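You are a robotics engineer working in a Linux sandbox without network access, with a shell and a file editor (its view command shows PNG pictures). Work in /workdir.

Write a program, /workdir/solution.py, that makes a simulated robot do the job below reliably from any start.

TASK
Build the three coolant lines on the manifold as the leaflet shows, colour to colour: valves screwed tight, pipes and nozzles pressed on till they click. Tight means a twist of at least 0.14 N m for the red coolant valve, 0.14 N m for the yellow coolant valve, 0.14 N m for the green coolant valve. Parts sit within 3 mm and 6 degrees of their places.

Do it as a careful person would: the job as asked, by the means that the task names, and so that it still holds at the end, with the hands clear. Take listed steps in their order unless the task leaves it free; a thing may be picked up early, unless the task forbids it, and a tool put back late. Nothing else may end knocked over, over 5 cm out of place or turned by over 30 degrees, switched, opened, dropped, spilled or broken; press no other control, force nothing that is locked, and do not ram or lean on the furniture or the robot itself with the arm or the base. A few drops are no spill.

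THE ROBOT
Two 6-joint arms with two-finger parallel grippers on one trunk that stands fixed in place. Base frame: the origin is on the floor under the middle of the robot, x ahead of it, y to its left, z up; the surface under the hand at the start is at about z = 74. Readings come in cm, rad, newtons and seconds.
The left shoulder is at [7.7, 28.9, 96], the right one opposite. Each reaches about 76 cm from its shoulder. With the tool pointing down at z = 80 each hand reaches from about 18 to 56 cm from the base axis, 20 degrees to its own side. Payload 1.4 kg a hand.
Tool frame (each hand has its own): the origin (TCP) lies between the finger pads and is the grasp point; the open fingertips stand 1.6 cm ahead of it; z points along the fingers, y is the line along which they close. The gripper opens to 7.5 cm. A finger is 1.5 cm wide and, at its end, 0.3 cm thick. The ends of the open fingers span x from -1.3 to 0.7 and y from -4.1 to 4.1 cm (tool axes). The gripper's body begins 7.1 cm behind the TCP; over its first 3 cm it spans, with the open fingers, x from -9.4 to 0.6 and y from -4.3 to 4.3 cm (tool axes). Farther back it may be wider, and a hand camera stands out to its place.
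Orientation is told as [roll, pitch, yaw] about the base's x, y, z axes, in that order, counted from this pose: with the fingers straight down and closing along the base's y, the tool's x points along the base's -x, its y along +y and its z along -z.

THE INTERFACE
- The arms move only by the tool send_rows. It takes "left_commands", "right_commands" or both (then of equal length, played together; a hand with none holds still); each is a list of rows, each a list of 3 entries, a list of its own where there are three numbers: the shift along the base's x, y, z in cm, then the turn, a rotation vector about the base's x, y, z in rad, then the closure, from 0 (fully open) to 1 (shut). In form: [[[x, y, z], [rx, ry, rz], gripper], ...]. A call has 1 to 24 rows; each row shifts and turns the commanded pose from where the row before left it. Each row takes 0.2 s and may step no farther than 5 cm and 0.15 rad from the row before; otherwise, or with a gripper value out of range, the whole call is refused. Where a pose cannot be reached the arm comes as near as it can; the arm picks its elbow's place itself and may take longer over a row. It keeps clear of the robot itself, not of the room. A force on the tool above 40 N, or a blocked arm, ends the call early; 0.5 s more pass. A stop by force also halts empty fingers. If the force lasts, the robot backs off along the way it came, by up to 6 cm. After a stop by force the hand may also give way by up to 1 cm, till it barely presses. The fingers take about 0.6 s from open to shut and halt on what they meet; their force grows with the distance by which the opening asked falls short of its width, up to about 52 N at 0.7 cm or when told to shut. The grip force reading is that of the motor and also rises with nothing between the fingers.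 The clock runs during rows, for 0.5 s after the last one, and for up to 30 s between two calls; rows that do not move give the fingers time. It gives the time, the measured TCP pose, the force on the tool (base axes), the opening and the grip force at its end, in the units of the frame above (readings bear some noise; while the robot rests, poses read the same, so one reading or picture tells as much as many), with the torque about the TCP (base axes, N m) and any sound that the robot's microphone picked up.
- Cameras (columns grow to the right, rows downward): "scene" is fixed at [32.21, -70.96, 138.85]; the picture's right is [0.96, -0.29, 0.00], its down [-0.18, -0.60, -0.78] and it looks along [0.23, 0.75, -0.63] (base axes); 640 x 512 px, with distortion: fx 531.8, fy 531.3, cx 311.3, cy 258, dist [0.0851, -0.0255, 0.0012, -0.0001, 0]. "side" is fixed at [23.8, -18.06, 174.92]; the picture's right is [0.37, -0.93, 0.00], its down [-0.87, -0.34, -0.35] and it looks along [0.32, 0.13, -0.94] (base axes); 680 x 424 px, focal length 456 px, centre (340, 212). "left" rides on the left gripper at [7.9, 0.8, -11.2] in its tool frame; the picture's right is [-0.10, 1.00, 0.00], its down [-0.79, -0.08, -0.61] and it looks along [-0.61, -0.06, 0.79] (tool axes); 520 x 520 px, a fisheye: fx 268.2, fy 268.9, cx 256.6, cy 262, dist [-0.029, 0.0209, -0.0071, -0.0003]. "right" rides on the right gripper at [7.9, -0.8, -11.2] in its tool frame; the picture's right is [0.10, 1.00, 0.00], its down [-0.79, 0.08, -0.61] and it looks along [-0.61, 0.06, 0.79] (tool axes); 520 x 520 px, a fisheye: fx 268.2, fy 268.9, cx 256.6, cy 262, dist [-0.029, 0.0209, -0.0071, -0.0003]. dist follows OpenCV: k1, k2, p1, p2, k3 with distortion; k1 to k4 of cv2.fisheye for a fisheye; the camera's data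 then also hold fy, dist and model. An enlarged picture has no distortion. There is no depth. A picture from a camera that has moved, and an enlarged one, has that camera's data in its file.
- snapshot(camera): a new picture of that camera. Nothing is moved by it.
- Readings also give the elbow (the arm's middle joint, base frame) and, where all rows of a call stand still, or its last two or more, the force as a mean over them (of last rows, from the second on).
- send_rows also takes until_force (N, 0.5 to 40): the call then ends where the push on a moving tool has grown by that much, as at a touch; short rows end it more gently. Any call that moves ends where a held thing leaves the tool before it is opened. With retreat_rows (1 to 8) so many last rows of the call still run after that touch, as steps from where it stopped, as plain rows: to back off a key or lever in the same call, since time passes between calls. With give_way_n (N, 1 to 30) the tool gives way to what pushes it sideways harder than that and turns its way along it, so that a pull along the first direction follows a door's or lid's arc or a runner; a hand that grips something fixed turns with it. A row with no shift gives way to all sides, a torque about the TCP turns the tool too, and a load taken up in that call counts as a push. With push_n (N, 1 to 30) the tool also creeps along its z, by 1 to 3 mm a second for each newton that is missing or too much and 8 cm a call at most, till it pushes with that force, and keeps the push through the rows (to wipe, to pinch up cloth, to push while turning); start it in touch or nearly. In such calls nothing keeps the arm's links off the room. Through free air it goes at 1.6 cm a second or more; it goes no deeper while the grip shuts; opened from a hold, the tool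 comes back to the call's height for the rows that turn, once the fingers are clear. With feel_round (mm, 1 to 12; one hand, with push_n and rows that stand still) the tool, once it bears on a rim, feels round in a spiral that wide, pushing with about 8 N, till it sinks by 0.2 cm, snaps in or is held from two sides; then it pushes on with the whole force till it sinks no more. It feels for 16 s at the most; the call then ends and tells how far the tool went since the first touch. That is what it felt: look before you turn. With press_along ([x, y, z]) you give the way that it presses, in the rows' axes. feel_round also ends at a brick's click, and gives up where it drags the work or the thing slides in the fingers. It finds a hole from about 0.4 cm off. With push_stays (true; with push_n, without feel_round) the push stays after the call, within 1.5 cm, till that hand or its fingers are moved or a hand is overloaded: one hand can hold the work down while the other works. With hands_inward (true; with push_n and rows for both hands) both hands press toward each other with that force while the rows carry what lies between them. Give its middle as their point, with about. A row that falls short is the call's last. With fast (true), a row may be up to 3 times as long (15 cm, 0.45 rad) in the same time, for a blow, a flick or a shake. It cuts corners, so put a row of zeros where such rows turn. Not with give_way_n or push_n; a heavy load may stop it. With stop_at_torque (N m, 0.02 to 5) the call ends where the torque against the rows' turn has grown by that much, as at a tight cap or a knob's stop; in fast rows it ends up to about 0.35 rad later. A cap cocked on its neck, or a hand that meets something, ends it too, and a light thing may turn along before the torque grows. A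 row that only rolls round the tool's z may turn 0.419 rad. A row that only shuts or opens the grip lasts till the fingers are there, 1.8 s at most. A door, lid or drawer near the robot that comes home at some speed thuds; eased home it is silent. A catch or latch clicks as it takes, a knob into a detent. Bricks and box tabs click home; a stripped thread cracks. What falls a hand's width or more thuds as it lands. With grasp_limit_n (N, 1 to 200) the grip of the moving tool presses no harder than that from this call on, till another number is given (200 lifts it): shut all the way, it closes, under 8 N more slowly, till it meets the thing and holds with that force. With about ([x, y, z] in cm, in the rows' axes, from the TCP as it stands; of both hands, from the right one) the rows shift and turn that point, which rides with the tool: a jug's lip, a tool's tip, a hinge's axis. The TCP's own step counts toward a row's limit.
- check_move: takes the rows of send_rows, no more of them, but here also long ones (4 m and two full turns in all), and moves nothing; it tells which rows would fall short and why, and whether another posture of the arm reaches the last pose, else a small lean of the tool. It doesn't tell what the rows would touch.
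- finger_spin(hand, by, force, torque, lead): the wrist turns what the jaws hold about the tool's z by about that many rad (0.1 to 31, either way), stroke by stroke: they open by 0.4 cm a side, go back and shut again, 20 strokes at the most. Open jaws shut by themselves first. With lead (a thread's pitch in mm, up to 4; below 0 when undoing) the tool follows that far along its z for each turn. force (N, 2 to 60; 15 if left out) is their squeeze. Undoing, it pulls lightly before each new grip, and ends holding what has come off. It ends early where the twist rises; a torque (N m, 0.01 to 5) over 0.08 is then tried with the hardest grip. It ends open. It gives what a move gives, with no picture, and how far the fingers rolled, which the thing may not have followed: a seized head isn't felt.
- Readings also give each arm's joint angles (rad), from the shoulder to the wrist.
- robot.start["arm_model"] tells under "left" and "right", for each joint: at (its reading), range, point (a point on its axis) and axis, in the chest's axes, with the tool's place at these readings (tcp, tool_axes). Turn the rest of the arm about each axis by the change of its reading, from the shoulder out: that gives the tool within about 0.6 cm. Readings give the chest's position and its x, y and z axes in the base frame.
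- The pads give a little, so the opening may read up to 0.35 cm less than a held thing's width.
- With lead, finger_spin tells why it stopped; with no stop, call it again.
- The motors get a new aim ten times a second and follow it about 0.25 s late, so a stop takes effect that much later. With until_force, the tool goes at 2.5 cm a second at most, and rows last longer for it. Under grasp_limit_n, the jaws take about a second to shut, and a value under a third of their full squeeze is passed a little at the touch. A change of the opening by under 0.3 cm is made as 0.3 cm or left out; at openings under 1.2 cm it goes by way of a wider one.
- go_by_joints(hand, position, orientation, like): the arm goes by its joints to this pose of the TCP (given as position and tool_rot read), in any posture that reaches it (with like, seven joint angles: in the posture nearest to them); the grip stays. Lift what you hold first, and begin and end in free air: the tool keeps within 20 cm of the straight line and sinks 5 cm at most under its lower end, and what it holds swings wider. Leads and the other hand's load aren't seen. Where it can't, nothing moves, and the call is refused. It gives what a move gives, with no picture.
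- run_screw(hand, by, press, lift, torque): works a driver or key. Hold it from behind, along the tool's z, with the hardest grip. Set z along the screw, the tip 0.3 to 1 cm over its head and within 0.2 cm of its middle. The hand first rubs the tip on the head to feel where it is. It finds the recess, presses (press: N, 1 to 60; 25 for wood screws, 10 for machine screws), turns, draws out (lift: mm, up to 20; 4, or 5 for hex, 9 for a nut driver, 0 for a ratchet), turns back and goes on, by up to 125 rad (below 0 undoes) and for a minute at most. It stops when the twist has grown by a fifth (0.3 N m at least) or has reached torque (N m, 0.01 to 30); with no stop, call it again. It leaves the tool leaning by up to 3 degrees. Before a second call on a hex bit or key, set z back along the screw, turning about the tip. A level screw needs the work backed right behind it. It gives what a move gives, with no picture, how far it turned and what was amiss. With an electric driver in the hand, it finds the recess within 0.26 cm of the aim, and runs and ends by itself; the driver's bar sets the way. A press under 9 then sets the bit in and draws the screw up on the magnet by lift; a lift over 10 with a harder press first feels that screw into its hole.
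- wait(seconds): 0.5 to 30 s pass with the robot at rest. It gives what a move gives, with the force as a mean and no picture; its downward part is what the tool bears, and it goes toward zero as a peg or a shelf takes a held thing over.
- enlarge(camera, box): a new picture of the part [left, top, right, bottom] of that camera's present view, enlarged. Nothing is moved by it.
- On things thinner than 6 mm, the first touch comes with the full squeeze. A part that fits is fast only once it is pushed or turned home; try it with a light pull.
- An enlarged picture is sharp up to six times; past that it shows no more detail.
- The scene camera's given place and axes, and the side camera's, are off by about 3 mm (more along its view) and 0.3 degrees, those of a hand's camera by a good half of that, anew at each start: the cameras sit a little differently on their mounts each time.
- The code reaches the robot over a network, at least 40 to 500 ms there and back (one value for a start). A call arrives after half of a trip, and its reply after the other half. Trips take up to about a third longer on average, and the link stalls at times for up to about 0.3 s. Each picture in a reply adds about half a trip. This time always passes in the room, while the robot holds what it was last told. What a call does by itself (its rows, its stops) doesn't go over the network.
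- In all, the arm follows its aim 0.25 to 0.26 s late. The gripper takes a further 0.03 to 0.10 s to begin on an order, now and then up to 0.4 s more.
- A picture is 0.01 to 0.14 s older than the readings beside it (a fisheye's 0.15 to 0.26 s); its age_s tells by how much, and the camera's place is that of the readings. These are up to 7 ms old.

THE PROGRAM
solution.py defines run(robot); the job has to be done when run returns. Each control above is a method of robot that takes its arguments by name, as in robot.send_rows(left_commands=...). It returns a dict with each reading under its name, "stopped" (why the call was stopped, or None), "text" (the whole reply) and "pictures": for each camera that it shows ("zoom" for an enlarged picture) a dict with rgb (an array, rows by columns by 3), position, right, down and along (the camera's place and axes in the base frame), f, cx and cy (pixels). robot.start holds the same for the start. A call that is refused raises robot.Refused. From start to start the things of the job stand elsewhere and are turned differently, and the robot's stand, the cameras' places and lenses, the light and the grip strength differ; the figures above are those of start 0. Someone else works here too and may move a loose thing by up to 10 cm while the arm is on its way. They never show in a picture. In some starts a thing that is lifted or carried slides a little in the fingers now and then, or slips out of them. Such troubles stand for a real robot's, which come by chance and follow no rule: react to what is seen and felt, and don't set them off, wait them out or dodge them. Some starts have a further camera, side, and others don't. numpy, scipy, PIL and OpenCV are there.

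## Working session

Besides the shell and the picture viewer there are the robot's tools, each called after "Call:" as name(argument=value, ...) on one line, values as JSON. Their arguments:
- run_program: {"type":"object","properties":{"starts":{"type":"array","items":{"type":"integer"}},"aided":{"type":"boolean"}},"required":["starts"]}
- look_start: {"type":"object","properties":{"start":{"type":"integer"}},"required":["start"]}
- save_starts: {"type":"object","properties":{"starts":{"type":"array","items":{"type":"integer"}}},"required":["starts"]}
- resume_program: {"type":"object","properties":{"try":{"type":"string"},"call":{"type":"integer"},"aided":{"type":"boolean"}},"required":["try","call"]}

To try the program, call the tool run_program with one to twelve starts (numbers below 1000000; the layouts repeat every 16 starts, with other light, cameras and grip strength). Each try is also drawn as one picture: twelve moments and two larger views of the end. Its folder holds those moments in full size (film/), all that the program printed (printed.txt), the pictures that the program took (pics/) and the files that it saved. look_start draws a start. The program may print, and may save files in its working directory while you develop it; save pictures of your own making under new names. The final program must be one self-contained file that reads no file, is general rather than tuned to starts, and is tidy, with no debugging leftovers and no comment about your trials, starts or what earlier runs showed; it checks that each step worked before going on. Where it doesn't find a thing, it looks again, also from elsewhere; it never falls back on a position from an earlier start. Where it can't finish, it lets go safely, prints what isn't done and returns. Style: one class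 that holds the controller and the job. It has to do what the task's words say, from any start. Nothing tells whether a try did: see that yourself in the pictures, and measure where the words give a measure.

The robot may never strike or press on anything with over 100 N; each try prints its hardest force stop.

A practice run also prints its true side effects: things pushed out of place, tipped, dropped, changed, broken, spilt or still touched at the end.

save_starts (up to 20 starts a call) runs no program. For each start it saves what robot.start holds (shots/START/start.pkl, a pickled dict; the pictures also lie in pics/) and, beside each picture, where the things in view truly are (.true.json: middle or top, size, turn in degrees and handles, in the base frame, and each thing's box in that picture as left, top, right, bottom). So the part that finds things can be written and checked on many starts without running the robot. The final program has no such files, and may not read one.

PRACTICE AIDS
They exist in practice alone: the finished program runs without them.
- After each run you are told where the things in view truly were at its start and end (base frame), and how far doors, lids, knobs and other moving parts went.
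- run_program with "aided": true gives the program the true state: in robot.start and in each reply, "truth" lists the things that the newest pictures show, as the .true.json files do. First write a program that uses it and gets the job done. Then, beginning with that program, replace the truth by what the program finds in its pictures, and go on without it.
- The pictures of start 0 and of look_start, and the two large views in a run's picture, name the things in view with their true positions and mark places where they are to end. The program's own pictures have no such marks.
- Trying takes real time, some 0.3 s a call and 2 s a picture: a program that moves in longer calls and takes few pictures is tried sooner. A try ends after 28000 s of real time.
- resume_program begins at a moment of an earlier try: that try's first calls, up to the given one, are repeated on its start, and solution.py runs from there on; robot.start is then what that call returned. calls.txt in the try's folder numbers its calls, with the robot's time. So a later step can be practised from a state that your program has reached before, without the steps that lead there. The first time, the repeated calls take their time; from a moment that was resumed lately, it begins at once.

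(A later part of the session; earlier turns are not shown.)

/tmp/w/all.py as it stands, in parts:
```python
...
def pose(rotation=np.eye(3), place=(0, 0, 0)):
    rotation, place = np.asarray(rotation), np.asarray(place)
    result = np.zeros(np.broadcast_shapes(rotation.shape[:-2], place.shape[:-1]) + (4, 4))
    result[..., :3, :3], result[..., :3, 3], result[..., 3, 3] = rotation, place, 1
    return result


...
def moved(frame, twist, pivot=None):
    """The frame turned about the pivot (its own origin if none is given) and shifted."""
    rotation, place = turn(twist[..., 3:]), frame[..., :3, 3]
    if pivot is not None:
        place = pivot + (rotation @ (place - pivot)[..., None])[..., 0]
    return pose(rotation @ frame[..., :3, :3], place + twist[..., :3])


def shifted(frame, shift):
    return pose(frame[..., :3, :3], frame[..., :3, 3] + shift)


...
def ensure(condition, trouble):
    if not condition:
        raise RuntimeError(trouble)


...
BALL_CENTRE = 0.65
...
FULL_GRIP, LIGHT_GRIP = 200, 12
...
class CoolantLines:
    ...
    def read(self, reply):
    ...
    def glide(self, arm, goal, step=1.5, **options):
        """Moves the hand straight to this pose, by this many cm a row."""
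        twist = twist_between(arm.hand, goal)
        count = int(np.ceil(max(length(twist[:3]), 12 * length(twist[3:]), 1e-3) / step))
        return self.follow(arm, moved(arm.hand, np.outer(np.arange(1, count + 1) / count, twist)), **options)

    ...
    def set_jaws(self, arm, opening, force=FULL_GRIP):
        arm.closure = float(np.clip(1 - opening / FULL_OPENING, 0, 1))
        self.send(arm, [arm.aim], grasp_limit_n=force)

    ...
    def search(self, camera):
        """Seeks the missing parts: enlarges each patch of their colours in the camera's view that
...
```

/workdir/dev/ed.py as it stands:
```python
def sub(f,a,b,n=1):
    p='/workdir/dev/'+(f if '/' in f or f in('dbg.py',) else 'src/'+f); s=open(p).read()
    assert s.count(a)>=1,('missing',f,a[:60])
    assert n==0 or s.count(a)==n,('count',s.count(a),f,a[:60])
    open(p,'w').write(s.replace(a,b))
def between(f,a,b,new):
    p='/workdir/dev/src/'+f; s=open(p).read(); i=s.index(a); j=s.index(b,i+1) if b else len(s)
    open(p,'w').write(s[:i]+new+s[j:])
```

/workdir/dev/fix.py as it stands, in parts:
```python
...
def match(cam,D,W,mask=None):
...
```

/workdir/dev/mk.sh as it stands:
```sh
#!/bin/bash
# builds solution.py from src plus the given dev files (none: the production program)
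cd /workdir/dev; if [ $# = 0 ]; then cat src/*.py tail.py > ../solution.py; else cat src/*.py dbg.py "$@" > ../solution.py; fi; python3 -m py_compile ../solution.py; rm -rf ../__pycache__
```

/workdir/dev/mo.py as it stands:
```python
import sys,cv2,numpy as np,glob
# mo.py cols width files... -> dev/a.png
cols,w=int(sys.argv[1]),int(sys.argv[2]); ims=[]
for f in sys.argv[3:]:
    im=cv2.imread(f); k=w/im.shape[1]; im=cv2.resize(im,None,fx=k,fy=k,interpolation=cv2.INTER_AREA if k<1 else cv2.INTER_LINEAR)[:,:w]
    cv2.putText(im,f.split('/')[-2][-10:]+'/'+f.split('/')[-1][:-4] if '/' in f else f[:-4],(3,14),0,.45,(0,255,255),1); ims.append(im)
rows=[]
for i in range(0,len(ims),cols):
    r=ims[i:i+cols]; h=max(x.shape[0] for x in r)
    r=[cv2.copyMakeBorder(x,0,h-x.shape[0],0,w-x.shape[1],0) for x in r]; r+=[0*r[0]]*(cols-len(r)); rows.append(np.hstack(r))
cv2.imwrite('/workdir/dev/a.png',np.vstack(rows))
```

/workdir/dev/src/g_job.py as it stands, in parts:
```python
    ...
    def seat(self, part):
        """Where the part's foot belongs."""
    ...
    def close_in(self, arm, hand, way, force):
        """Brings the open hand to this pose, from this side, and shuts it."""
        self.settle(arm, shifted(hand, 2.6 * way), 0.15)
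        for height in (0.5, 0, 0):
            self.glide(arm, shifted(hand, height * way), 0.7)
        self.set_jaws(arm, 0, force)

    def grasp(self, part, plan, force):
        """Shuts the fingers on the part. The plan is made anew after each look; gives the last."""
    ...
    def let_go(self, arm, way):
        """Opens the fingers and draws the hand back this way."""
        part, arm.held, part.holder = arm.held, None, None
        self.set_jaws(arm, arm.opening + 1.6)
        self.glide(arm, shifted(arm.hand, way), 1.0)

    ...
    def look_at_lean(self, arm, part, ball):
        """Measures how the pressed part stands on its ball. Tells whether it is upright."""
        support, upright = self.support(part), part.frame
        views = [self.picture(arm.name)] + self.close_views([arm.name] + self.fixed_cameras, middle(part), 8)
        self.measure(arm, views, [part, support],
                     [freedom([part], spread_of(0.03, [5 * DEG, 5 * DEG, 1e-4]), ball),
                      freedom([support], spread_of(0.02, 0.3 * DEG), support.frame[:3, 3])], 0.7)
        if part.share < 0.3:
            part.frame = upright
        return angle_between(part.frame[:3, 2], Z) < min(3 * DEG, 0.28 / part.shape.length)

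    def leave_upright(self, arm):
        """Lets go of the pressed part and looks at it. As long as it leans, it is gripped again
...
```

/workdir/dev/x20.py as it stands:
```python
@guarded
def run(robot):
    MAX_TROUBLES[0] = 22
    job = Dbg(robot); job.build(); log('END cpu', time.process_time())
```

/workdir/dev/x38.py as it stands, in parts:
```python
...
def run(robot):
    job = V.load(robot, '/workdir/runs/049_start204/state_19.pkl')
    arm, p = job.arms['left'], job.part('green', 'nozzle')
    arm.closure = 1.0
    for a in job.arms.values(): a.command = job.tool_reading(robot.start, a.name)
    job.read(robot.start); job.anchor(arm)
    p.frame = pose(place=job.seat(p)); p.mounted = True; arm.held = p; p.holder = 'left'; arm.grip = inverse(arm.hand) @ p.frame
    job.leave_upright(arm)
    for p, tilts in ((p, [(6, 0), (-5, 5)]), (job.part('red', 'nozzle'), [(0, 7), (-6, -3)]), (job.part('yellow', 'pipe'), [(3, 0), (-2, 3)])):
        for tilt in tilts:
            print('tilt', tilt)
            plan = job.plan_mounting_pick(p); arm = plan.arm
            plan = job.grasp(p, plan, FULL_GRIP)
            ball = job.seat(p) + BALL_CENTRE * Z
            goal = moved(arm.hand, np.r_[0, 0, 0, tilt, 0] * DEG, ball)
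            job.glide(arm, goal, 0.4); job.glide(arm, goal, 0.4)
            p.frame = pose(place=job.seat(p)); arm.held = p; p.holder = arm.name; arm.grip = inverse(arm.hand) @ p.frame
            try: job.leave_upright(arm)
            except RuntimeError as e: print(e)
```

```bash
cd /workdir; cat > /tmp/e4.py <<'EOF'
exec(open('/workdir/dev/ed.py').read())
between('g_job.py', '    def leave_upright', '    def start_thread', '''    def leave_upright(self, arm):
        """Lets go of the pressed part and looks at it. As long as it leans, it is gripped again,
        near the fingertips, and swivelled on its ball."""
        part, grip, opening = arm.held, arm.grip, arm.opening + 1.6
        depth = grip[2, 3] - grip[0, 3] * grip[2, 2] / grip[0, 2]
        hand, ball = arm.hand @ pose(place=(depth - 0.9) * Z), self.seat(part) + BALL_CENTRE * Z
        self.let_go(arm, -5 * hand[:3, 2])
        for tries in range(5):
            if self.look_at_lean(arm, part, ball):
                return
            ensure(tries < 4, 'it leans on its ball')
            self.close_in(arm, hand, -hand[:3, 2], FULL_GRIP)
            axis, across = part.frame[:3, 2], arm.hand[:3, 1]
            hand = moved(arm.hand, np.r_[0, 0, 0, np.cross(axis - across * (axis @ across), Z)], ball)
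            for _ in range(2):
                self.glide(arm, hand, 0.4)
            part.frame = pose(place=self.seat(part))
            self.set_jaws(arm, opening)
            self.glide(arm, shifted(arm.hand, -5 * hand[:3, 2]), 1.0)

''')
EOF
python3 /tmp/e4.py; python3 - <<'EOF'
s=open('/workdir/dev/x38.py').read()
s=s.replace("((p, [(6, 0), (-5, 5)]), (job.part('red', 'nozzle'), [(0, 7), (-6, -3)]), (job.part('yellow', 'pipe'), [(3, 0), (-2, 3)]))","((p, [(6, 0), (-6, 0)]), (job.part('yellow', 'pipe'), [(3, 0), (-2, 3), (0, -2), (0, 0)]))")
s=s.replace("plan = job.grasp(p, plan, FULL_GRIP)","p.mounted = False; plan = job.grasp(p, plan, FULL_GRIP); p.mounted = True")
open('/workdir/dev/x38.py','w').write(s)
EOF
dev/mk.sh x38.py
```

```text
(no output)
```

Call:
resume_program(try="049_start204", call=1386, aided=true)

```text
start 204: the program ran to its end; ended at 2552 s after 290 calls; force stops 0; side effects: none; picture: runs/054_start204/film.png
truly, at the start (base frame, cm): red coolant valve middle [47.3, 15.4, 75.5], turned -23.0 degrees; short jointed pipe middle [38.2, -35.5, 75.2], turned 160.0 degrees; red needle nozzle middle [58.9, 36.0, 74.9], turned -19.0 degrees; yellow coolant valve middle [76.2, 13.9, 75.2], turned 80.0 degrees; long jointed pipe middle [52.5, -27.4, 81.1], turned -90.0 degrees; yellow wide nozzle middle [40.0, 29.0, 75.1], turned 119.0 degrees; green coolant valve middle [62.4, 2.2, 75.2], turned 132.0 degrees; medium jointed pipe middle [52.5, -34.0, 80.1], turned -90.0 degrees; green shower nozzle middle [59.1, -15.4, 75.4], turned 14.0 degrees
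truly, at the end (base frame, cm): red coolant valve middle [49.6, 0.0, 79.9], turned -90.0 degrees; short jointed pipe middle [50.0, 0.0, 85.8], turned 140.0 degrees; red needle nozzle middle [50.0, 0.0, 91.3], turned -169.0 degrees; yellow coolant valve middle [50.1, -7.2, 79.9], turned 158.0 degrees; long jointed pipe middle [50.0, -7.5, 87.8], turned -148.0 degrees; yellow wide nozzle middle [40.0, 29.0, 75.1], turned 119.0 degrees; green coolant valve middle [49.9, -14.7, 79.9], turned -162.0 degrees; medium jointed pipe middle [50.0, -15.0, 86.8], turned -126.0 degrees; green shower nozzle middle [50.0, -15.0, 92.8], turned 149.0 degrees; leaflet middle [80.3, -15.1, 87.3], turned -87.0 degrees
green nozzle False [ 5.96 -1.68] share 0.75 [([50.2, -15.1, 92.9], 7)]
green nozzle True [0.36 0.27] share 0.74 [([50.0, -15.0, 92.9], 1)]
tilt (6, 0)
green nozzle False [ 0.03 -6.12] share 0.73 [([50.0, -15.2, 92.9], 6)]
green nozzle True [-0.22  0.4 ] share 0.73 [([50.0, -15.0, 92.8], 1)]
tilt (-6, 0)
green nozzle False [-1.    4.83] share 0.74 [([50.0, -14.9, 92.8], 5)]
green nozzle False [ 3.79 -1.82] share 0.74 [([50.1, -15.1, 92.8], 5)]
green nozzle True [0.21 0.42] share 0.74 [([50.0, -15.0, 92.8], 1)]
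tilt (3, 0)
yellow pipe True [-0.47 -0.01] share 0.67 [([50.0, -7.5, 87.8], 0)]
tilt (-2, 3)
yellow pipe True [-0.41 -0.04] share 0.70 [([50.0, -7.5, 87.8], 0)]
tilt (0, -2)
yellow pipe True [-0.47  0.01] share 0.71 [([50.0, -7.5, 87.8], 0)]
tilt (0, 0)
yellow pipe True [-0.34  0.02] share 0.69 [([50.0, -7.5, 87.8], 0)]
```

```bash
cd /workdir; sed -i 's/min(3 \* DEG, 0.28 \/ part.shape.length)/min(3 * DEG, 0.35 \/ part.shape.length)/' dev/src/g_job.py; awk 'length>120' dev/src/*.py; dev/mk.sh x20.py
```

```text
(no output)
```

Call:
run_program(starts=[209,210,211,212,214,215,217,218,220,221,222,223])

```text
start 209: the program ran to its end; ended at 1974 s after 1209 calls; force stops 0; side effects: none; picture: runs/055_start209/film.png
truly, at the start (base frame, cm): red coolant valve middle [68.0, 19.4, 75.2], turned -136.0 degrees; short jointed pipe middle [31.3, -21.7, 75.2], turned 72.0 degrees; red needle nozzle middle [48.1, 26.3, 74.9], turned 126.0 degrees; yellow coolant valve middle [60.4, -13.8, 75.2], turned 179.0 degrees; long jointed pipe middle [52.5, -27.4, 81.1], turned -90.0 degrees; yellow wide nozzle middle [55.9, 30.4, 75.1], turned 10.0 degrees; green coolant valve middle [36.7, 9.3, 75.2], turned -12.0 degrees; medium jointed pipe middle [52.5, -34.0, 80.1], turned -90.0 degrees; green shower nozzle middle [58.4, -0.1, 75.4], turned -80.0 degrees
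truly, at the end (base frame, cm): red coolant valve middle [49.9, 0.3, 79.9], turned -167.0 degrees; short jointed pipe middle [50.0, 0.0, 85.8], turned -149.0 degrees; red needle nozzle middle [50.0, 0.0, 91.3], turned 128.0 degrees; yellow coolant valve middle [50.0, -7.1, 79.9], turned -176.0 degrees; long jointed pipe middle [50.0, -7.5, 87.8], turned -129.0 degrees; yellow wide nozzle middle [50.0, -7.5, 94.6], turned 126.0 degrees; green coolant valve middle [50.2, -14.7, 79.9], turned 140.0 degrees; medium jointed pipe middle [50.0, -15.0, 86.8], turned -127.0 degrees; green shower nozzle middle [50.0, -15.0, 92.8], turned 136.0 degrees

start 210: the program ran to its end; ended at 1571 s after 1267 calls; force stops 0; side effects: none; picture: runs/055_start210/film.png
truly, at the start (base frame, cm): red coolant valve middle [46.0, 13.0, 75.2], turned 141.0 degrees; short jointed pipe middle [58.6, -22.0, 75.2], turned -162.0 degrees; red needle nozzle middle [57.5, -15.4, 74.9], turned -58.0 degrees; yellow coolant valve middle [52.7, 6.3, 75.6], turned 133.0 degrees; long jointed pipe middle [52.5, -27.4, 81.1], turned -90.0 degrees; yellow wide nozzle middle [39.7, 20.0, 75.1], turned -32.0 degrees; green coolant valve middle [40.3, -2.2, 75.2], turned 10.0 degrees; medium jointed pipe middle [52.5, -34.0, 80.1], turned -90.0 degrees; green shower nozzle middle [61.2, 22.4, 75.4], turned 179.0 degrees
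truly, at the end (base frame, cm): red coolant valve middle [50.2, 0.3, 79.9], turned 140.0 degrees; short jointed pipe middle [50.0, 0.0, 85.8], turned -178.0 degrees; red needle nozzle middle [50.1, -0.1, 91.4], turned 170.0 degrees; yellow coolant valve middle [49.9, -7.2, 79.9], turned -167.0 degrees; long jointed pipe middle [50.0, -7.5, 87.8], turned -128.0 degrees; yellow wide nozzle middle [50.0, -7.5, 94.5], turned 136.0 degrees; green coolant valve middle [49.9, -14.7, 79.9], turned -165.0 degrees; medium jointed pipe middle [50.0, -15.0, 86.8], turned -117.0 degrees; green shower nozzle middle [50.0, -15.0, 92.7], turned 159.0 degrees
The red nozzle: it slipped out of the fingers.

start 211: the program ran to its end; ended at 1996 s after 1243 calls; force stops 0; side effects: none; picture: runs/055_start211/film.png
truly, at the start (base frame, cm): red coolant valve middle [44.3, -27.6, 75.2], turned -139.0 degrees; short jointed pipe middle [2.7, -53.1, 75.2], turned -112.0 degrees; red needle nozzle middle [48.1, 2.9, 74.9], turned 111.0 degrees; yellow coolant valve middle [58.3, -23.6, 75.2], turned -40.0 degrees; long jointed pipe middle [21.3, -53.0, 81.1], turned -135.0 degrees; yellow wide nozzle middle [42.4, -8.3, 75.1], turned 145.0 degrees; green coolant valve middle [73.6, -37.7, 75.2], turned -85.0 degrees; medium jointed pipe middle [16.6, -57.6, 80.1], turned -135.0 degrees; green shower nozzle middle [35.3, -49.9, 75.4], turned -88.0 degrees; leaflet middle [52.1, -55.4, 87.3], turned -134.0 degrees
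truly, at the end (base frame, cm): red coolant valve middle [39.2, -31.7, 79.9], turned 115.0 degrees; short jointed pipe middle [38.9, -31.8, 85.8], turned 120.0 degrees; red needle nozzle middle [38.9, -31.9, 91.4], turned 97.0 degrees; yellow coolant valve middle [33.9, -37.0, 79.9], turned 115.0 degrees; long jointed pipe middle [33.6, -37.1, 87.8], turned 150.0 degrees; yellow wide nozzle middle [33.6, -37.1, 94.5], turned -140.0 degrees; green coolant valve middle [28.6, -42.3, 79.9], turned 106.0 degrees; medium jointed pipe middle [28.3, -42.4, 86.8], turned 141.0 degrees; green shower nozzle middle [28.3, -42.5, 92.8], turned 75.0 degrees
The green valve: it can not be gripped as it lies.

start 212: the program ran to its end; ended at 1862 s after 1341 calls; force stops 0; side effects: none; picture: runs/055_start212/film.png
truly, at the start (base frame, cm): red coolant valve middle [71.9, 13.1, 75.2], turned 18.0 degrees; short jointed pipe middle [45.0, -58.7, 75.2], turned 107.0 degrees; red needle nozzle middle [64.0, -6.8, 74.9], turned 94.0 degrees; yellow coolant valve middle [43.7, -25.2, 75.2], turned 163.0 degrees; long jointed pipe middle [52.5, -32.4, 81.1], turned -90.0 degrees; yellow wide nozzle middle [55.6, -11.0, 75.1], turned 177.0 degrees; green coolant valve middle [54.9, 32.1, 75.2], turned 31.0 degrees; medium jointed pipe middle [52.5, -39.0, 80.1], turned -90.0 degrees; green shower nozzle middle [43.8, -11.7, 75.4], turned 62.0 degrees
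truly, at the end (base frame, cm): red coolant valve middle [50.3, -4.8, 79.9], turned 130.0 degrees; short jointed pipe middle [50.0, -5.0, 85.8], turned 172.0 degrees; red needle nozzle middle [50.0, -5.0, 91.3], turned -138.0 degrees; yellow coolant valve middle [49.9, -12.2, 79.9], turned -162.0 degrees; long jointed pipe middle [50.0, -12.5, 87.8], turned -104.0 degrees; yellow wide nozzle middle [50.0, -12.5, 94.5], turned -139.0 degrees; green coolant valve middle [50.2, -19.7, 79.9], turned 139.0 degrees; medium jointed pipe middle [50.0, -20.0, 86.8], turned -116.0 degrees; green shower nozzle middle [50.0, -20.0, 92.7], turned -152.0 degrees

start 214: the program ran to its end; ended at 1689 s after 1196 calls; force stops 0; side effects: none; picture: runs/055_start214/film.png
truly, at the start (base frame, cm): red coolant valve middle [64.4, 19.3, 75.2], turned -129.0 degrees; short jointed pipe middle [58.9, -30.3, 75.2], turned -55.0 degrees; red needle nozzle middle [57.2, -24.6, 74.9], turned -6.0 degrees; yellow coolant valve middle [43.7, -10.7, 75.5], turned 169.0 degrees; long jointed pipe middle [52.5, -37.4, 81.1], turned -90.0 degrees; yellow wide nozzle middle [57.5, -19.1, 75.1], turned -132.0 degrees; green coolant valve middle [36.2, 15.5, 75.2], turned 121.0 degrees; medium jointed pipe middle [52.5, -44.0, 80.1], turned -90.0 degrees; green shower nozzle middle [46.6, -0.3, 75.4], turned -131.0 degrees
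truly, at the end (base frame, cm): red coolant valve middle [50.3, -9.8, 79.9], turned 130.0 degrees; short jointed pipe middle [50.0, -10.0, 85.8], turned -172.0 degrees; red needle nozzle middle [50.0, -10.0, 91.3], turned 161.0 degrees; yellow coolant valve middle [49.6, -17.5, 79.9], turned -99.0 degrees; long jointed pipe middle [50.0, -17.5, 87.8], turned -130.0 degrees; yellow wide nozzle middle [50.0, -17.5, 94.5], turned -122.0 degrees; green coolant valve middle [50.3, -24.8, 79.9], turned 128.0 degrees; medium jointed pipe middle [50.0, -25.0, 86.8], turned -135.0 degrees; green shower nozzle middle [50.0, -25.0, 92.8], turned 172.0 degrees

start 215: the program ran to its end; ended at 1803 s after 1425 calls; force stops 0; side effects: none; picture: runs/055_start215/film.png
truly, at the start (base frame, cm): red coolant valve middle [55.0, 7.3, 75.5], turned 74.0 degrees; short jointed pipe middle [47.2, -31.0, 75.6], turned 106.0 degrees; red needle nozzle middle [34.9, 18.5, 74.9], turned -122.0 degrees; yellow coolant valve middle [79.3, 23.6, 75.2], turned -13.0 degrees; long jointed pipe middle [52.5, -27.4, 81.1], turned -90.0 degrees; yellow wide nozzle middle [67.9, 26.3, 75.1], turned -76.0 degrees; green coolant valve middle [68.6, 17.7, 75.2], turned -120.0 degrees; medium jointed pipe middle [52.5, -34.0, 80.1], turned -90.0 degrees; green shower nozzle middle [58.4, 24.9, 75.4], turned -128.0 degrees
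truly, at the end (base frame, cm): red coolant valve middle [50.1, 0.4, 79.9], turned 170.0 degrees; short jointed pipe middle [50.0, 0.0, 85.8], turned 6.0 degrees; red needle nozzle middle [50.0, 0.0, 91.3], turned 156.0 degrees; yellow coolant valve middle [49.7, -7.3, 79.9], turned -120.0 degrees; long jointed pipe middle [50.0, -7.5, 87.8], turned -84.0 degrees; yellow wide nozzle middle [50.0, -7.5, 94.6], turned -178.0 degrees; green coolant valve middle [50.3, -14.8, 79.9], turned 129.0 degrees; medium jointed pipe middle [50.0, -15.0, 86.8], turned -128.0 degrees; green shower nozzle middle [50.0, -15.0, 92.8], turned -155.0 degrees
The yellow valve: it is no longer where it was seen.
The red pipe: it has been moved.

start 217: the program ran to its end; ended at 1779 s after 1513 calls; force stops 0; side effects: none; picture: runs/055_start217/film.png
truly, at the start (base frame, cm): red coolant valve middle [48.3, 7.5, 75.5], turned -80.0 degrees; short jointed pipe middle [56.1, -38.4, 75.9], turned 4.0 degrees; red needle nozzle middle [59.6, -0.8, 74.9], turned -120.0 degrees; yellow coolant valve middle [44.7, -10.2, 75.2], turned 8.0 degrees; long jointed pipe middle [52.5, -27.4, 81.1], turned -90.0 degrees; yellow wide nozzle middle [69.8, 13.4, 75.1], turned 117.0 degrees; green coolant valve middle [43.9, -5.3, 75.1], turned -146.0 degrees; medium jointed pipe middle [52.5, -34.0, 80.1], turned -90.0 degrees; green shower nozzle middle [78.4, 19.1, 75.4], turned 67.0 degrees
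truly, at the end (base frame, cm): red coolant valve middle [50.4, -0.1, 79.9], turned 72.0 degrees; short jointed pipe middle [50.0, 0.0, 85.8], turned -156.0 degrees; red needle nozzle middle [50.0, 0.0, 91.3], turned 101.0 degrees; yellow coolant valve middle [50.1, -7.2, 79.9], turned 161.0 degrees; long jointed pipe middle [50.0, -7.5, 87.8], turned 28.0 degrees; yellow wide nozzle middle [50.0, -7.5, 94.5], turned -144.0 degrees; green coolant valve middle [49.9, -14.7, 79.9], turned -160.0 degrees; medium jointed pipe middle [50.0, -15.0, 86.8], turned -132.0 degrees; green shower nozzle middle [50.0, -15.0, 92.8], turned -113.0 degrees
The red pipe: it slipped out of the fingers.
The red nozzle: it can not be gripped as it lies.
The yellow pipe: it slipped out of the fingers.

start 218: the program ran to its end; ended at 1902 s after 1386 calls; force stops 0; side effects: none; picture: runs/055_start218/film.png
truly, at the start (base frame, cm): red coolant valve middle [43.9, 2.5, 75.1], turned -119.0 degrees; short jointed pipe middle [38.8, -39.7, 75.2], turned -47.0 degrees; red needle nozzle middle [48.0, 22.9, 74.9], turned -127.0 degrees; yellow coolant valve middle [63.4, -16.2, 75.2], turned 160.0 degrees; long jointed pipe middle [52.5, -27.4, 81.1], turned -90.0 degrees; yellow wide nozzle middle [61.5, -1.5, 75.1], turned 100.0 degrees; green coolant valve middle [45.5, 16.6, 75.2], turned 122.0 degrees; medium jointed pipe middle [52.5, -34.0, 80.1], turned -90.0 degrees; green shower nozzle middle [57.2, -8.2, 75.4], turned -115.0 degrees
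truly, at the end (base frame, cm): red coolant valve middle [50.4, 0.1, 79.9], turned 107.0 degrees; short jointed pipe middle [50.0, 0.0, 85.8], turned -138.0 degrees; red needle nozzle middle [50.0, 0.0, 91.4], turned 160.0 degrees; yellow coolant valve middle [49.9, -7.2, 79.9], turned -159.0 degrees; long jointed pipe middle [50.0, -7.5, 87.8], turned -149.0 degrees; yellow wide nozzle middle [50.0, -7.5, 94.5], turned 39.0 degrees; green coolant valve middle [50.2, -14.7, 79.9], turned 141.0 degrees; medium jointed pipe middle [50.0, -15.0, 86.8], turned -124.0 degrees; green shower nozzle middle [50.0, -15.0, 92.7], turned -105.0 degrees
The red valve: it slipped out of the fingers.
The yellow nozzle: it slipped out of the fingers.

start 220: the program ran to its end; ended at 2202 s after 1861 calls; force stops 0; side effects: none; picture: runs/055_start220/film.png
truly, at the start (base frame, cm): red coolant valve middle [47.3, 15.4, 75.5], turned -23.0 degrees; short jointed pipe middle [38.2, -35.5, 75.2], turned 160.0 degrees; red needle nozzle middle [58.9, 36.0, 74.9], turned -19.0 degrees; yellow coolant valve middle [76.2, 13.9, 75.2], turned 80.0 degrees; long jointed pipe middle [52.5, -27.4, 81.1], turned -90.0 degrees; yellow wide nozzle middle [40.0, 29.0, 75.1], turned 119.0 degrees; green coolant valve middle [62.4, 2.2, 75.2], turned 132.0 degrees; medium jointed pipe middle [52.5, -34.0, 80.1], turned -90.0 degrees; green shower nozzle middle [59.1, -15.4, 75.4], turned 14.0 degrees
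truly, at the end (base frame, cm): red coolant valve middle [50.0, 0.4, 79.9], turned -179.0 degrees; short jointed pipe middle [50.0, 0.0, 85.8], turned -84.0 degrees; red needle nozzle middle [50.0, 0.0, 91.3], turned -162.0 degrees; yellow coolant valve middle [49.7, -7.8, 79.9], turned -42.0 degrees; long jointed pipe middle [50.0, -7.5, 87.8], turned -126.0 degrees; yellow wide nozzle middle [50.0, -7.5, 94.5], turned 130.0 degrees; green coolant valve middle [50.3, -14.8, 79.9], turned 135.0 degrees; medium jointed pipe middle [50.0, -15.0, 86.8], turned -106.0 degrees; green shower nozzle middle [50.0, -15.0, 92.8], turned -143.0 degrees
The yellow valve: it could not be laid handily.
The yellow valve: the fingers missed it.
The yellow valve: it could not be laid handily.
The yellow valve: it can not be gripped as it lies.

start 221: the program ran to its end; ended at 1613 s after 1300 calls; force stops 0; side effects: none; picture: runs/055_start221/film.png
truly, at the start (base frame, cm): red coolant valve middle [54.0, 32.6, 75.2], turned -147.0 degrees; short jointed pipe middle [42.9, -44.1, 75.2], turned -52.0 degrees; red needle nozzle middle [58.1, 3.2, 74.9], turned 61.0 degrees; yellow coolant valve middle [77.4, 21.8, 75.2], turned 176.0 degrees; long jointed pipe middle [52.5, -27.4, 81.1], turned -90.0 degrees; yellow wide nozzle middle [32.9, 7.5, 75.1], turned 2.0 degrees; green coolant valve middle [47.7, 22.8, 75.5], turned 169.0 degrees; medium jointed pipe middle [52.5, -34.0, 80.1], turned -90.0 degrees; green shower nozzle middle [61.7, -15.8, 75.4], turned 98.0 degrees
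truly, at the end (base frame, cm): red coolant valve middle [50.4, 0.1, 79.9], turned 110.0 degrees; short jointed pipe middle [50.0, 0.0, 85.8], turned -146.0 degrees; red needle nozzle middle [50.0, 0.0, 91.3], turned -120.0 degrees; yellow coolant valve middle [50.1, -7.2, 79.9], turned 171.0 degrees; long jointed pipe middle [50.0, -7.5, 87.8], turned -73.0 degrees; yellow wide nozzle middle [50.0, -7.5, 94.6], turned 143.0 degrees; green coolant valve middle [49.9, -14.7, 79.9], turned -162.0 degrees; medium jointed pipe middle [50.0, -15.0, 86.8], turned -125.0 degrees; green shower nozzle middle [50.0, -15.0, 92.7], turned -140.0 degrees
The red nozzle: the hand does not get to it.
The green nozzle: it has been moved.

start 222: the program ran to its end; ended at 1494 s after 1251 calls; force stops 0; side effects: none; picture: runs/055_start222/film.png
truly, at the start (base frame, cm): red coolant valve middle [63.9, 44.7, 75.2], turned -128.0 degrees; short jointed pipe middle [32.6, -34.1, 75.2], turned 134.0 degrees; red needle nozzle middle [42.6, 23.5, 74.9], turned -122.0 degrees; yellow coolant valve middle [69.0, 32.5, 75.2], turned -21.0 degrees; long jointed pipe middle [52.5, -17.4, 81.1], turned -90.0 degrees; yellow wide nozzle middle [68.0, 24.9, 75.1], turned -38.0 degrees; green coolant valve middle [50.6, 40.5, 75.4], turned 90.0 degrees; medium jointed pipe middle [52.5, -24.0, 80.1], turned -90.0 degrees; green shower nozzle middle [57.4, 18.8, 75.4], turned -126.0 degrees
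truly, at the end (base frame, cm): red coolant valve middle [50.2, 10.3, 79.9], turned 142.0 degrees; short jointed pipe middle [50.0, 10.0, 85.8], turned -144.0 degrees; red needle nozzle middle [50.0, 10.0, 91.4], turned 164.0 degrees; yellow coolant valve middle [50.1, 2.8, 79.9], turned 158.0 degrees; long jointed pipe middle [50.0, 2.5, 87.8], turned -116.0 degrees; yellow wide nozzle middle [50.0, 2.5, 94.6], turned 145.0 degrees; green coolant valve middle [49.9, -4.7, 79.9], turned -162.0 degrees; medium jointed pipe middle [50.0, -5.0, 86.8], turned -119.0 degrees; green shower nozzle middle [50.0, -5.0, 92.7], turned -145.0 degrees

start 223: the program ran to its end; ended at 1994 s after 1622 calls; force stops 0; side effects: none; picture: runs/055_start223/film.png
truly, at the start (base frame, cm): red coolant valve middle [58.4, -8.5, 75.2], turned -152.0 degrees; short jointed pipe middle [59.2, -28.1, 75.2], turned -94.0 degrees; red needle nozzle middle [57.2, 13.2, 74.9], turned -103.0 degrees; yellow coolant valve middle [46.8, 16.9, 75.2], turned -19.0 degrees; long jointed pipe middle [52.5, -27.4, 81.1], turned -90.0 degrees; yellow wide nozzle middle [45.6, 30.9, 75.1], turned 92.0 degrees; green coolant valve middle [58.3, 24.4, 75.2], turned 165.0 degrees; medium jointed pipe middle [52.5, -34.0, 80.1], turned -90.0 degrees; green shower nozzle middle [56.8, -19.0, 75.3], turned 32.0 degrees
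truly, at the end (base frame, cm): red coolant valve middle [50.4, -0.1, 79.9], turned 73.0 degrees; short jointed pipe middle [50.0, 0.0, 85.8], turned -166.0 degrees; red needle nozzle middle [50.0, 0.0, 91.3], turned 132.0 degrees; yellow coolant valve middle [50.0, -7.1, 79.9], turned 179.0 degrees; long jointed pipe middle [50.0, -7.5, 87.8], turned -142.0 degrees; yellow wide nozzle middle [50.0, -7.5, 94.5], turned 139.0 degrees; green coolant valve middle [50.1, -14.7, 79.9], turned 158.0 degrees; medium jointed pipe middle [50.0, -15.0, 86.8], turned -130.0 degrees; green shower nozzle middle [50.0, -15.0, 92.8], turned 115.0 degrees
The red nozzle: it is no longer where it was seen.
The red valve: it slipped out of the fingers.
The green valve: it slipped out of the fingers.
The red nozzle: it slipped out of the fingers.
```

```bash
cd /workdir; grep -h "LEAN" runs/055*/log.txt | awk '{print $3,$4,$5}' | sort | uniq -c; grep "LEAN" runs/055*/log.txt | grep False | cut -c1-150; echo; grep -h LEAN runs/055*/log.txt | sed 's/.*LEAN //' | python3 -c "
import sys,re,numpy as np
d={}
for l in sys.stdin:
    m=re.match(r'(\w+) (\w+) (\w+) \[(.*?)\] share ([\d.]+)',l); d.setdefault(m.group(1,2),[]).append((np.hypot(*map(float,m.group(4).split())),float(m.group(5))))
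for k,v in d.items(): v=np.array(v); print(k,'lean',np.round(np.sort(v[:,0]),1),'share min',v[:,1].min())
"; grep -c "route .* False" runs/055*/log.txt | grep -v ":0"; grep -h "TROUBLE" runs/055*/log.txt | grep -v RuntimeError; grep -c "STOP" runs/055*/log.txt
```

```text
     12 green nozzle True
     12 green pipe True
     12 red nozzle True
     12 red pipe True
     12 yellow nozzle True
     12 yellow pipe True

('red', 'pipe') lean [0.1 0.1 0.1 0.1 0.2 0.3 0.3 0.4 0.5 0.6 0.6 0.6] share min 0.59
('green', 'pipe') lean [0.1 0.1 0.1 0.1 0.2 0.2 0.3 0.4 0.4 0.5 0.5 0.6] share min 0.55
('yellow', 'pipe') lean [0.1 0.1 0.1 0.1 0.2 0.2 0.3 0.4 0.5 0.5 0.6 0.6] share min 0.56
('red', 'nozzle') lean [0.1 0.1 0.2 0.3 0.3 0.4 0.6 0.6 0.7 0.7 1.1 1.8] share min 0.8
('green', 'nozzle') lean [0.1 0.4 0.6 0.7 0.7 0.9 0.9 1.1 1.4 2.2 2.3 2.9] share min 0.65
('yellow', 'nozzle') lean [0.5 0.5 0.5 0.7 0.7 0.8 1.  1.2 1.4 1.8 2.  2.4] share min 0.74
runs/055_start209/log.txt:3
runs/055_start210/log.txt:4
runs/055_start211/log.txt:3
runs/055_start212/log.txt:4
runs/055_start214/log.txt:3
runs/055_start215/log.txt:3
runs/055_start217/log.txt:5
runs/055_start218/log.txt:5
runs/055_start220/log.txt:3
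runs/055_start221/log.txt:3
runs/055_start222/log.txt:3
runs/055_start223/log.txt:8
```

```bash
cd /workdir; grep -n "yellow valve" runs/055_start220/log.txt | grep -v "recognise\|measure\|check_place" | cut -c1-210 | head -70
```

```text
95: 344.9 STEP 9 handy_pick yellow valve [26.16 21.01  1.43] head -10 slope 1 sc 0.89 cpu 85
96: 344.9 RAKE yellow valve [26.16 21.01  1.43] head -10 slope 1 sc 0.89
104: 367.7 raked yellow valve [26.1  23.43  1.45] head -40 slope 1 sc 0.87
105: 367.7 RAKE yellow valve [26.1  23.43  1.45] head -40 slope 1 sc 0.87
113: 390.5 raked yellow valve [26.78 24.72  1.64] head -57 slope -2 sc 0.91
114: 390.5 RAKE yellow valve [26.78 24.72  1.64] head -57 slope -2 sc 0.91
122: 413.5 raked yellow valve [26.91 26.05  1.54] head -62 slope -2 sc 0.91
123: 413.5 RAKE yellow valve [26.91 26.05  1.54] head -62 slope -2 sc 0.91
133: 451.6 raked yellow valve [26.6  30.06  1.59] head -113 slope -1 sc 0.83
134: 451.6 RAKE yellow valve [26.6  30.06  1.59] head -113 slope -1 sc 0.83
143: 487.6 raked yellow valve [26.63 30.67  1.45] head -116 slope 0 sc 0.90
144: 487.6 RAKE yellow valve [26.63 30.67  1.45] head -116 slope 0 sc 0.90
153: 514.7 raked yellow valve [27.35 30.73  1.45] head -136 slope -4 sc 0.90
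154: 514.7 RAKE yellow valve [27.35 30.73  1.45] head -136 slope -4 sc 0.90
163: 546.6 raked yellow valve [26.95 32.61  1.44] head -156 slope -0 sc 0.89
164: 546.6 TROUBLE yellow valve RuntimeError('it could not be laid handily')
166: 560.6 STEP 10 handy_pick yellow valve [26.95 32.61  1.44] head -156 slope -0 sc 0.89 cpu 153
167: 561.6 DRAG yellow valve [26.95 32.61  1.44] head -156 slope -0 sc 0.89 left cost 5.7 open 4.1 w 2.3 foot [-2.86  0.52  4.81] slant -40 lean 55 q [ -4.  82.  36.  10.  -4. -30.]
176: 592.0 TROUBLE yellow valve RuntimeError('the fingers missed it')
178: 597.4 STEP 11 handy_pick yellow valve [26.81 32.63  1.46] head -157 slope -0 sc 0.72 cpu 158
180: 598.5 RAKE yellow valve [28.59 31.05  1.44] head 143 slope 0 sc 0.85
189: 623.5 raked yellow valve [28.73 31.12  1.43] head 152 slope -0 sc 0.85
190: 623.5 RAKE yellow valve [28.73 31.12  1.43] head 152 slope -0 sc 0.85
199: 652.2 raked yellow valve [28.38 29.17  1.47] head -169 slope 0 sc 0.88
200: 652.2 RAKE yellow valve [28.38 29.17  1.47] head -169 slope 0 sc 0.88
208: 686.6 raked yellow valve [28.   31.2   1.56] head 160 slope -4 sc 0.89
209: 686.6 RAKE yellow valve [28.   31.2   1.56] head 160 slope -4 sc 0.89
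218: 711.8 raked yellow valve [27.89 29.23  1.41] head -174 slope 0 sc 0.90
219: 711.8 RAKE yellow valve [27.89 29.23  1.41] head -174 slope 0 sc 0.90
228: 741.2 raked yellow valve [27.84 28.6   1.44] head -161 slope -0 sc 0.86
229: 741.2 RAKE yellow valve [27.84 28.6   1.44] head -161 slope -0 sc 0.86
238: 770.3 raked yellow valve [27.94 28.74  1.43] head -175 slope -0 sc 0.86
239: 770.3 RAKE yellow valve [27.94 28.74  1.43] head -175 slope -0 sc 0.86
248: 806.0 raked yellow valve [27.88 28.86  1.42] head -172 slope -1 sc 0.79
249: 806.0 TROUBLE yellow valve RuntimeError('it could not be laid handily')
378:1363.4 STEP 14 mount yellow valve [27.88 28.86  1.42] head -172 slope -1 sc 0.79 cpu 253
379:1364.4 RAKE yellow valve [27.88 28.86  1.42] head -172 slope -1 sc 0.79
388:1396.5 raked yellow valve [27.76 29.15  1.41] head 172 slope -0 sc 0.86
389:1396.5 DRAG yellow valve [27.76 29.15  1.41] head 172 slope -0 sc 0.86 left cost 8.8 open 4.2 w 2.4 foot [-2.03 -1.5   5.19] slant -29 lean 57 q [ -8.  86.  28.  12.  -9. -29.]
396:1416.8 TROUBLE yellow valve RuntimeError('it can not be gripped as it lies')
398:1423.5 STEP 15 mount yellow valve [27.81 29.24  1.5 ] head 172 slope -0 sc 0.78 cpu 265
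399:1424.5 RAKE yellow valve [27.81 29.24  1.5 ] head 172 slope -0 sc 0.78
408:1447.5 raked yellow valve [27.26 27.43  1.47] head -161 slope -0 sc 0.85
409:1447.5 RAKE yellow valve [27.26 27.43  1.47] head -161 slope -0 sc 0.85
418:1478.1 raked yellow valve [24.36 31.29  1.29] head -162 slope -1 sc 0.80
419:1478.1 DRAG yellow valve [24.36 31.29  1.29] head -162 slope -1 sc 0.80 left cost 3.2 open 4.2 w 2.4 foot [-1.71  0.09  3.33] slant -38 lean 53 q [ -7.  83.  32.  15. -12. -24.]
430:1516.3 dragged yellow valve [23.87 37.21  1.53] head -169 slope 0 sc 0.83
431:1516.3 RAKE yellow valve [23.87 37.21  1.53] head -169 slope 0 sc 0.83
439:1539.2 raked yellow valve [22.63 34.74  1.61] head -169 slope -1 sc 0.85
440:1539.2 DRAG yellow valve [22.63 34.74  1.61] head -169 slope -1 sc 0.85 left cost 2.0 open 4.2 w 2.4 foot [-3.1  -0.18  3.68] slant -45 lean 45 q [ -5.  79.  37.  23. -11. -18.]
451:1577.5 dragged yellow valve [14.54 35.04  1.41] head -171 slope -0 sc 0.85
452:1577.5 PICK yellow valve [14.54 35.04  1.41] head -171 slope -0 sc 0.85 left cost 2.9 open 4.2 w 2.4 foot [-2.6  -0.04  2.2 ] slant -60 lean 30 q [ -4.  71.  47.  36.  -6. -13.]
464:1615.6 PUT yellow valve [-26.97  -6.26   1.45] head 45 slope -0 sc 0.83
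465:1616.7 PICK yellow valve [-26.97  -6.26   1.45] head 45 slope -0 sc 0.83 right cost 1.9 open 4.1 w 2.3 foot [3.03 0.   2.2 ] slant 60 lean 30 q [44. 51. 99. 60. -0.  0.]
477:1647.1 INSERT yellow valve right lever -130 [ 29.  33. 128. -42.   6.   5.]
```

```bash
cd /workdir; grep -h "RAKE\|rake plan\|raked" runs/055_start220/log.txt | python3 -c "
import sys,re,numpy as np
S=np.array([-42.3,36.4])
for l in sys.stdin:
    if 'RAKE' in l: a=np.array(re.search(r'\[(.*?)\]',l).group(1).split(),float)[:2]; h=re.search(r'head (\S+)',l).group(1)
    elif 'plan' in l: p=l.split('rake plan')[1].strip()
    else:
        b=np.array(re.search(r'\[(.*?)\]',l).group(1).split(),float)[:2]
        print('d %.1f -> %+.1f head %s'%(np.linalg.norm(a-S),np.linalg.norm(b-S)-np.linalg.norm(a-S),h),np.round(b-a,1),p[5:])
"; for r in runs/049* runs/055*; do echo -n "$(basename $r):$(grep -c ' RAKE' $r/log.txt)/$(grep -c ' DRAG' $r/log.txt) "; done; ls runs/055_start220 | grep "^v07[0-9]"
```

```text
d 70.2 -> -0.5 head -10 [-0.1  2.4] cost -12.9 stroke 3.87 way [-0.5   0.87] tip [ 1.44 -1.96  1.9 ] lean 71 [-19.  92.  36. -16.  -3.  75.]
d 69.6 -> +0.4 head -40 [0.7 1.3] cost -13.9 stroke 5.00 way [-0.5   0.87] tip [ 1.79 -3.08  1.11] lean 66 [-14.  90.  39. -11.  13.  87.]
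d 70.1 -> -0.1 head -57 [0.1 1.3] cost -13.2 stroke 5.00 way [-0.5   0.87] tip [ 1.95 -3.81  1.79] lean 72 [-10.  94.  34. -15.  26.  90.]
d 70.0 -> -0.8 head -62 [-0.3  4. ] cost -12.9 stroke 5.00 way [-0.71  0.71] tip [ 1.94 -2.81  2.26] lean 65 [-12.  90.  32.  -2. -17. -95.]
d 69.2 -> -0.0 head -113 [0.  0.6] cost -13.7 stroke 5.00 way [-0.87  0.5 ] tip [ 0.66 -3.03  1.89] lean 62 [-14.  87.  40.  -6. -10.  86.]
d 69.2 -> +0.7 head -116 [0.7 0.1] cost -13.1 stroke 5.00 way [-0.87  0.5 ] tip [ 0.99 -3.25  1.49] lean 67 [-12.  85.  45. -15.  -2.  63.]
d 69.9 -> -0.5 head -136 [-0.4  1.9] cost -13.7 stroke 5.00 way [-0.87  0.5 ] tip [ 1.85 -2.16  1.66] lean 62 [-11.  93.  27.   1.  -2.  91.]
d 71.1 -> +0.1 head 143 [0.1 0.1] cost -12.4 stroke 5.00 way [-0.71 -0.71] tip [-0.52  2.65  1.3 ] lean 61 [ -2.  85.  39.  -2. -10. -72.]
d 71.2 -> -0.2 head 152 [-0.4 -1.9] cost -13.1 stroke 5.00 way [-0.71 -0.71] tip [1.63 2.23 1.58] lean 71 [ -2.  93.  31. -11.  -9. -79.]
d 71.0 -> -0.6 head -169 [-0.4  2. ] cost -13.5 stroke 5.00 way [-0.71  0.71] tip [ 1.33 -2.3   1.79] lean 66 [-9. 92. 33. -8. 10. 96.]
d 70.5 -> +0.1 head 160 [-0.1 -2. ] cost -14.4 stroke 5.00 way [-0.71 -0.71] tip [1.01 1.94 1.88] lean 64 [-1. 87. 39. -5. 24. 89.]
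d 70.6 -> +0.0 head -174 [-0.1 -0.6] cost -13.0 stroke 5.00 way [-0.71 -0.71] tip [0.18 1.9  1.79] lean 55 [ -7.  85.  40.   3.   5. 103.]
d 70.6 -> +0.1 head -161 [0.1 0.1] cost -12.5 stroke 5.00 way [-0.71  0.71] tip [-0.35 -2.58  1.32] lean 55 [ -9.  86.  38.   6.  14. 101.]
d 70.7 -> -0.1 head -175 [-0.1  0.1] cost -13.7 stroke 5.00 way [-0.71 -0.71] tip [0.15 1.87 1.12] lean 66 [ -5.  85.  47. -14. -11. -86.]
d 70.6 -> -0.1 head -172 [-0.1  0.3] cost -12.3 stroke 5.00 way [-0.71  0.71] tip [ 0.52 -2.42  1.5 ] lean 61 [-12.  89.  37.  -4.   0.  94.]
d 70.5 -> -0.3 head 172 [-0.5 -1.8] cost -13.9 stroke 5.00 way [-0.87 -0.5 ] tip [1.36 1.91 1.71] lean 65 [-6. 88. 36. -5. 11. 68.]
d 70.1 -> -3.3 head -161 [-2.9  3.9] cost -14.3 stroke 5.00 way [-0.71  0.71] tip [ 0.96 -2.05  1.63] lean 64 [ -8.  90.  29.   0.  -7. -61.]
d 66.2 -> -1.2 head -169 [-1.2 -2.5] cost -15.2 stroke 5.00 way [-0.71 -0.71] tip [2.92 1.88 1.69] lean 60 [  8.  86.  41.  -2.  15. -92.]
049_start192:0/0 049_start195:0/1 049_start196:0/0 049_start197:0/1 049_start199:1/2 049_start200:0/1 049_start201:9/3 049_start203:0/1 049_start204:2/3 049_start205:1/1 055_start209:0/1 055_start210:0/0 055_start211:0/2 055_start212:0/1 055_start214:0/0 055_start215:1/1 055_start217:1/2 055_start218:0/1 055_start220:18/4 055_start221:1/0 055_start222:0/0 055_start223:0/4 v0711_165_left_m.jpg
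v0711_166_side_m.jpg
v0711_167_scene_m.jpg
v0711_168_left_yellow.jpg
v0711_169_side_yellow.jpg
v0711_170_scene_yellow.jpg
v0727_171_left_m.jpg
v0727_172_side_m.jpg
v0727_173_scene_m.jpg
v0741_174_left_m.jpg
v0741_175_side_m.jpg
v0741_176_scene_m.jpg
v0741_177_left_yellow.jpg
v0741_178_side_yellow.jpg
v0741_179_scene_yellow.jpg
v0756_180_left_m.jpg
v0756_181_side_m.jpg
v0756_182_scene_m.jpg
v0770_183_left_m.jpg
v0770_184_side_m.jpg
v0770_185_scene_m.jpg
v0770_186_left_yellow.jpg
v0770_187_side_yellow.jpg
v0770_188_scene_yellow.jpg
v0792_189_left_m.jpg
v0792_190_side_m.jpg
v0792_191_scene_m.jpg
```

```bash
cd /workdir; grep "SAVED" runs/055_start220/log.txt | head -14; python3 dev/mo.py 3 600 runs/055_start220/v0792_189* runs/055_start220/v0792_19[01]* runs/055_start220/v0806_19[234]*; sed -n 239,249p runs/055_start220/log.txt | cut -c1-220
```

```text
  99.8 SAVED 01 at call 75
 140.8 SAVED 02 at call 118
 196.4 SAVED 04 at call 167
 241.4 SAVED 07 at call 215
 286.9 SAVED 08 at call 259
 344.9 SAVED 09 at call 310
 560.6 SAVED 10 at call 474
 597.4 SAVED 11 at call 509
 817.2 SAVED 12 at call 682
1094.9 SAVED 13 at call 887
1363.4 SAVED 14 at call 1074
1423.5 SAVED 15 at call 1122
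1864.7 SAVED 16 at call 1466
1917.3 SAVED 17 at call 1528
 770.3 RAKE yellow valve [27.94 28.74  1.43] head -175 slope -0 sc 0.86
 770.3 rake plan left cost -13.7 stroke 5.00 way [-0.71 -0.71] tip [0.15 1.87 1.12] lean 66 [ -5.  85.  47. -14. -11. -86.]
 781.4 shut 0.0
 792.8 measure left ['left', 'side', 'scene'] True fix 0.0 0.0 own 0.61 hand [ 0.06 -0.02  0.01 -0.    0.11  0.12] [('yellow', 'valve', np.float64(301.0), np.float64(0.77))]
 792.8 check_place [-0.17  0.06  0.02] yellow valve [27.77 28.8   1.46] head -175 slope -1 sc 0.80
 797.5 settle 4 [ 0.01 -0.16 -0.04  0.14  0.01 -0.01]
 806.0 measure left ['left', 'side', 'scene'] False fix 0.0 0.0 own 0.07 hand [-0.28  0.06 -0.34  0.09  0.42  0.06] [('yellow', 'valve', np.float64(28.0), np.float64(0.09))]
 806.0 recognise ['left', 'side', 'scene'] yellow ['valve'] [25.65 26.67  1.46] ['yellow valve [27.88 28.86  1.42] head -172 slope -1 sc 0.79'] 4.1s
 806.0 check_place [ 2.23  2.19 -0.03] yellow valve [27.88 28.86  1.42] head -172 slope -1 sc 0.79
 806.0 raked yellow valve [27.88 28.86  1.42] head -172 slope -1 sc 0.79
 806.0 TROUBLE yellow valve RuntimeError('it could not be laid handily')
```

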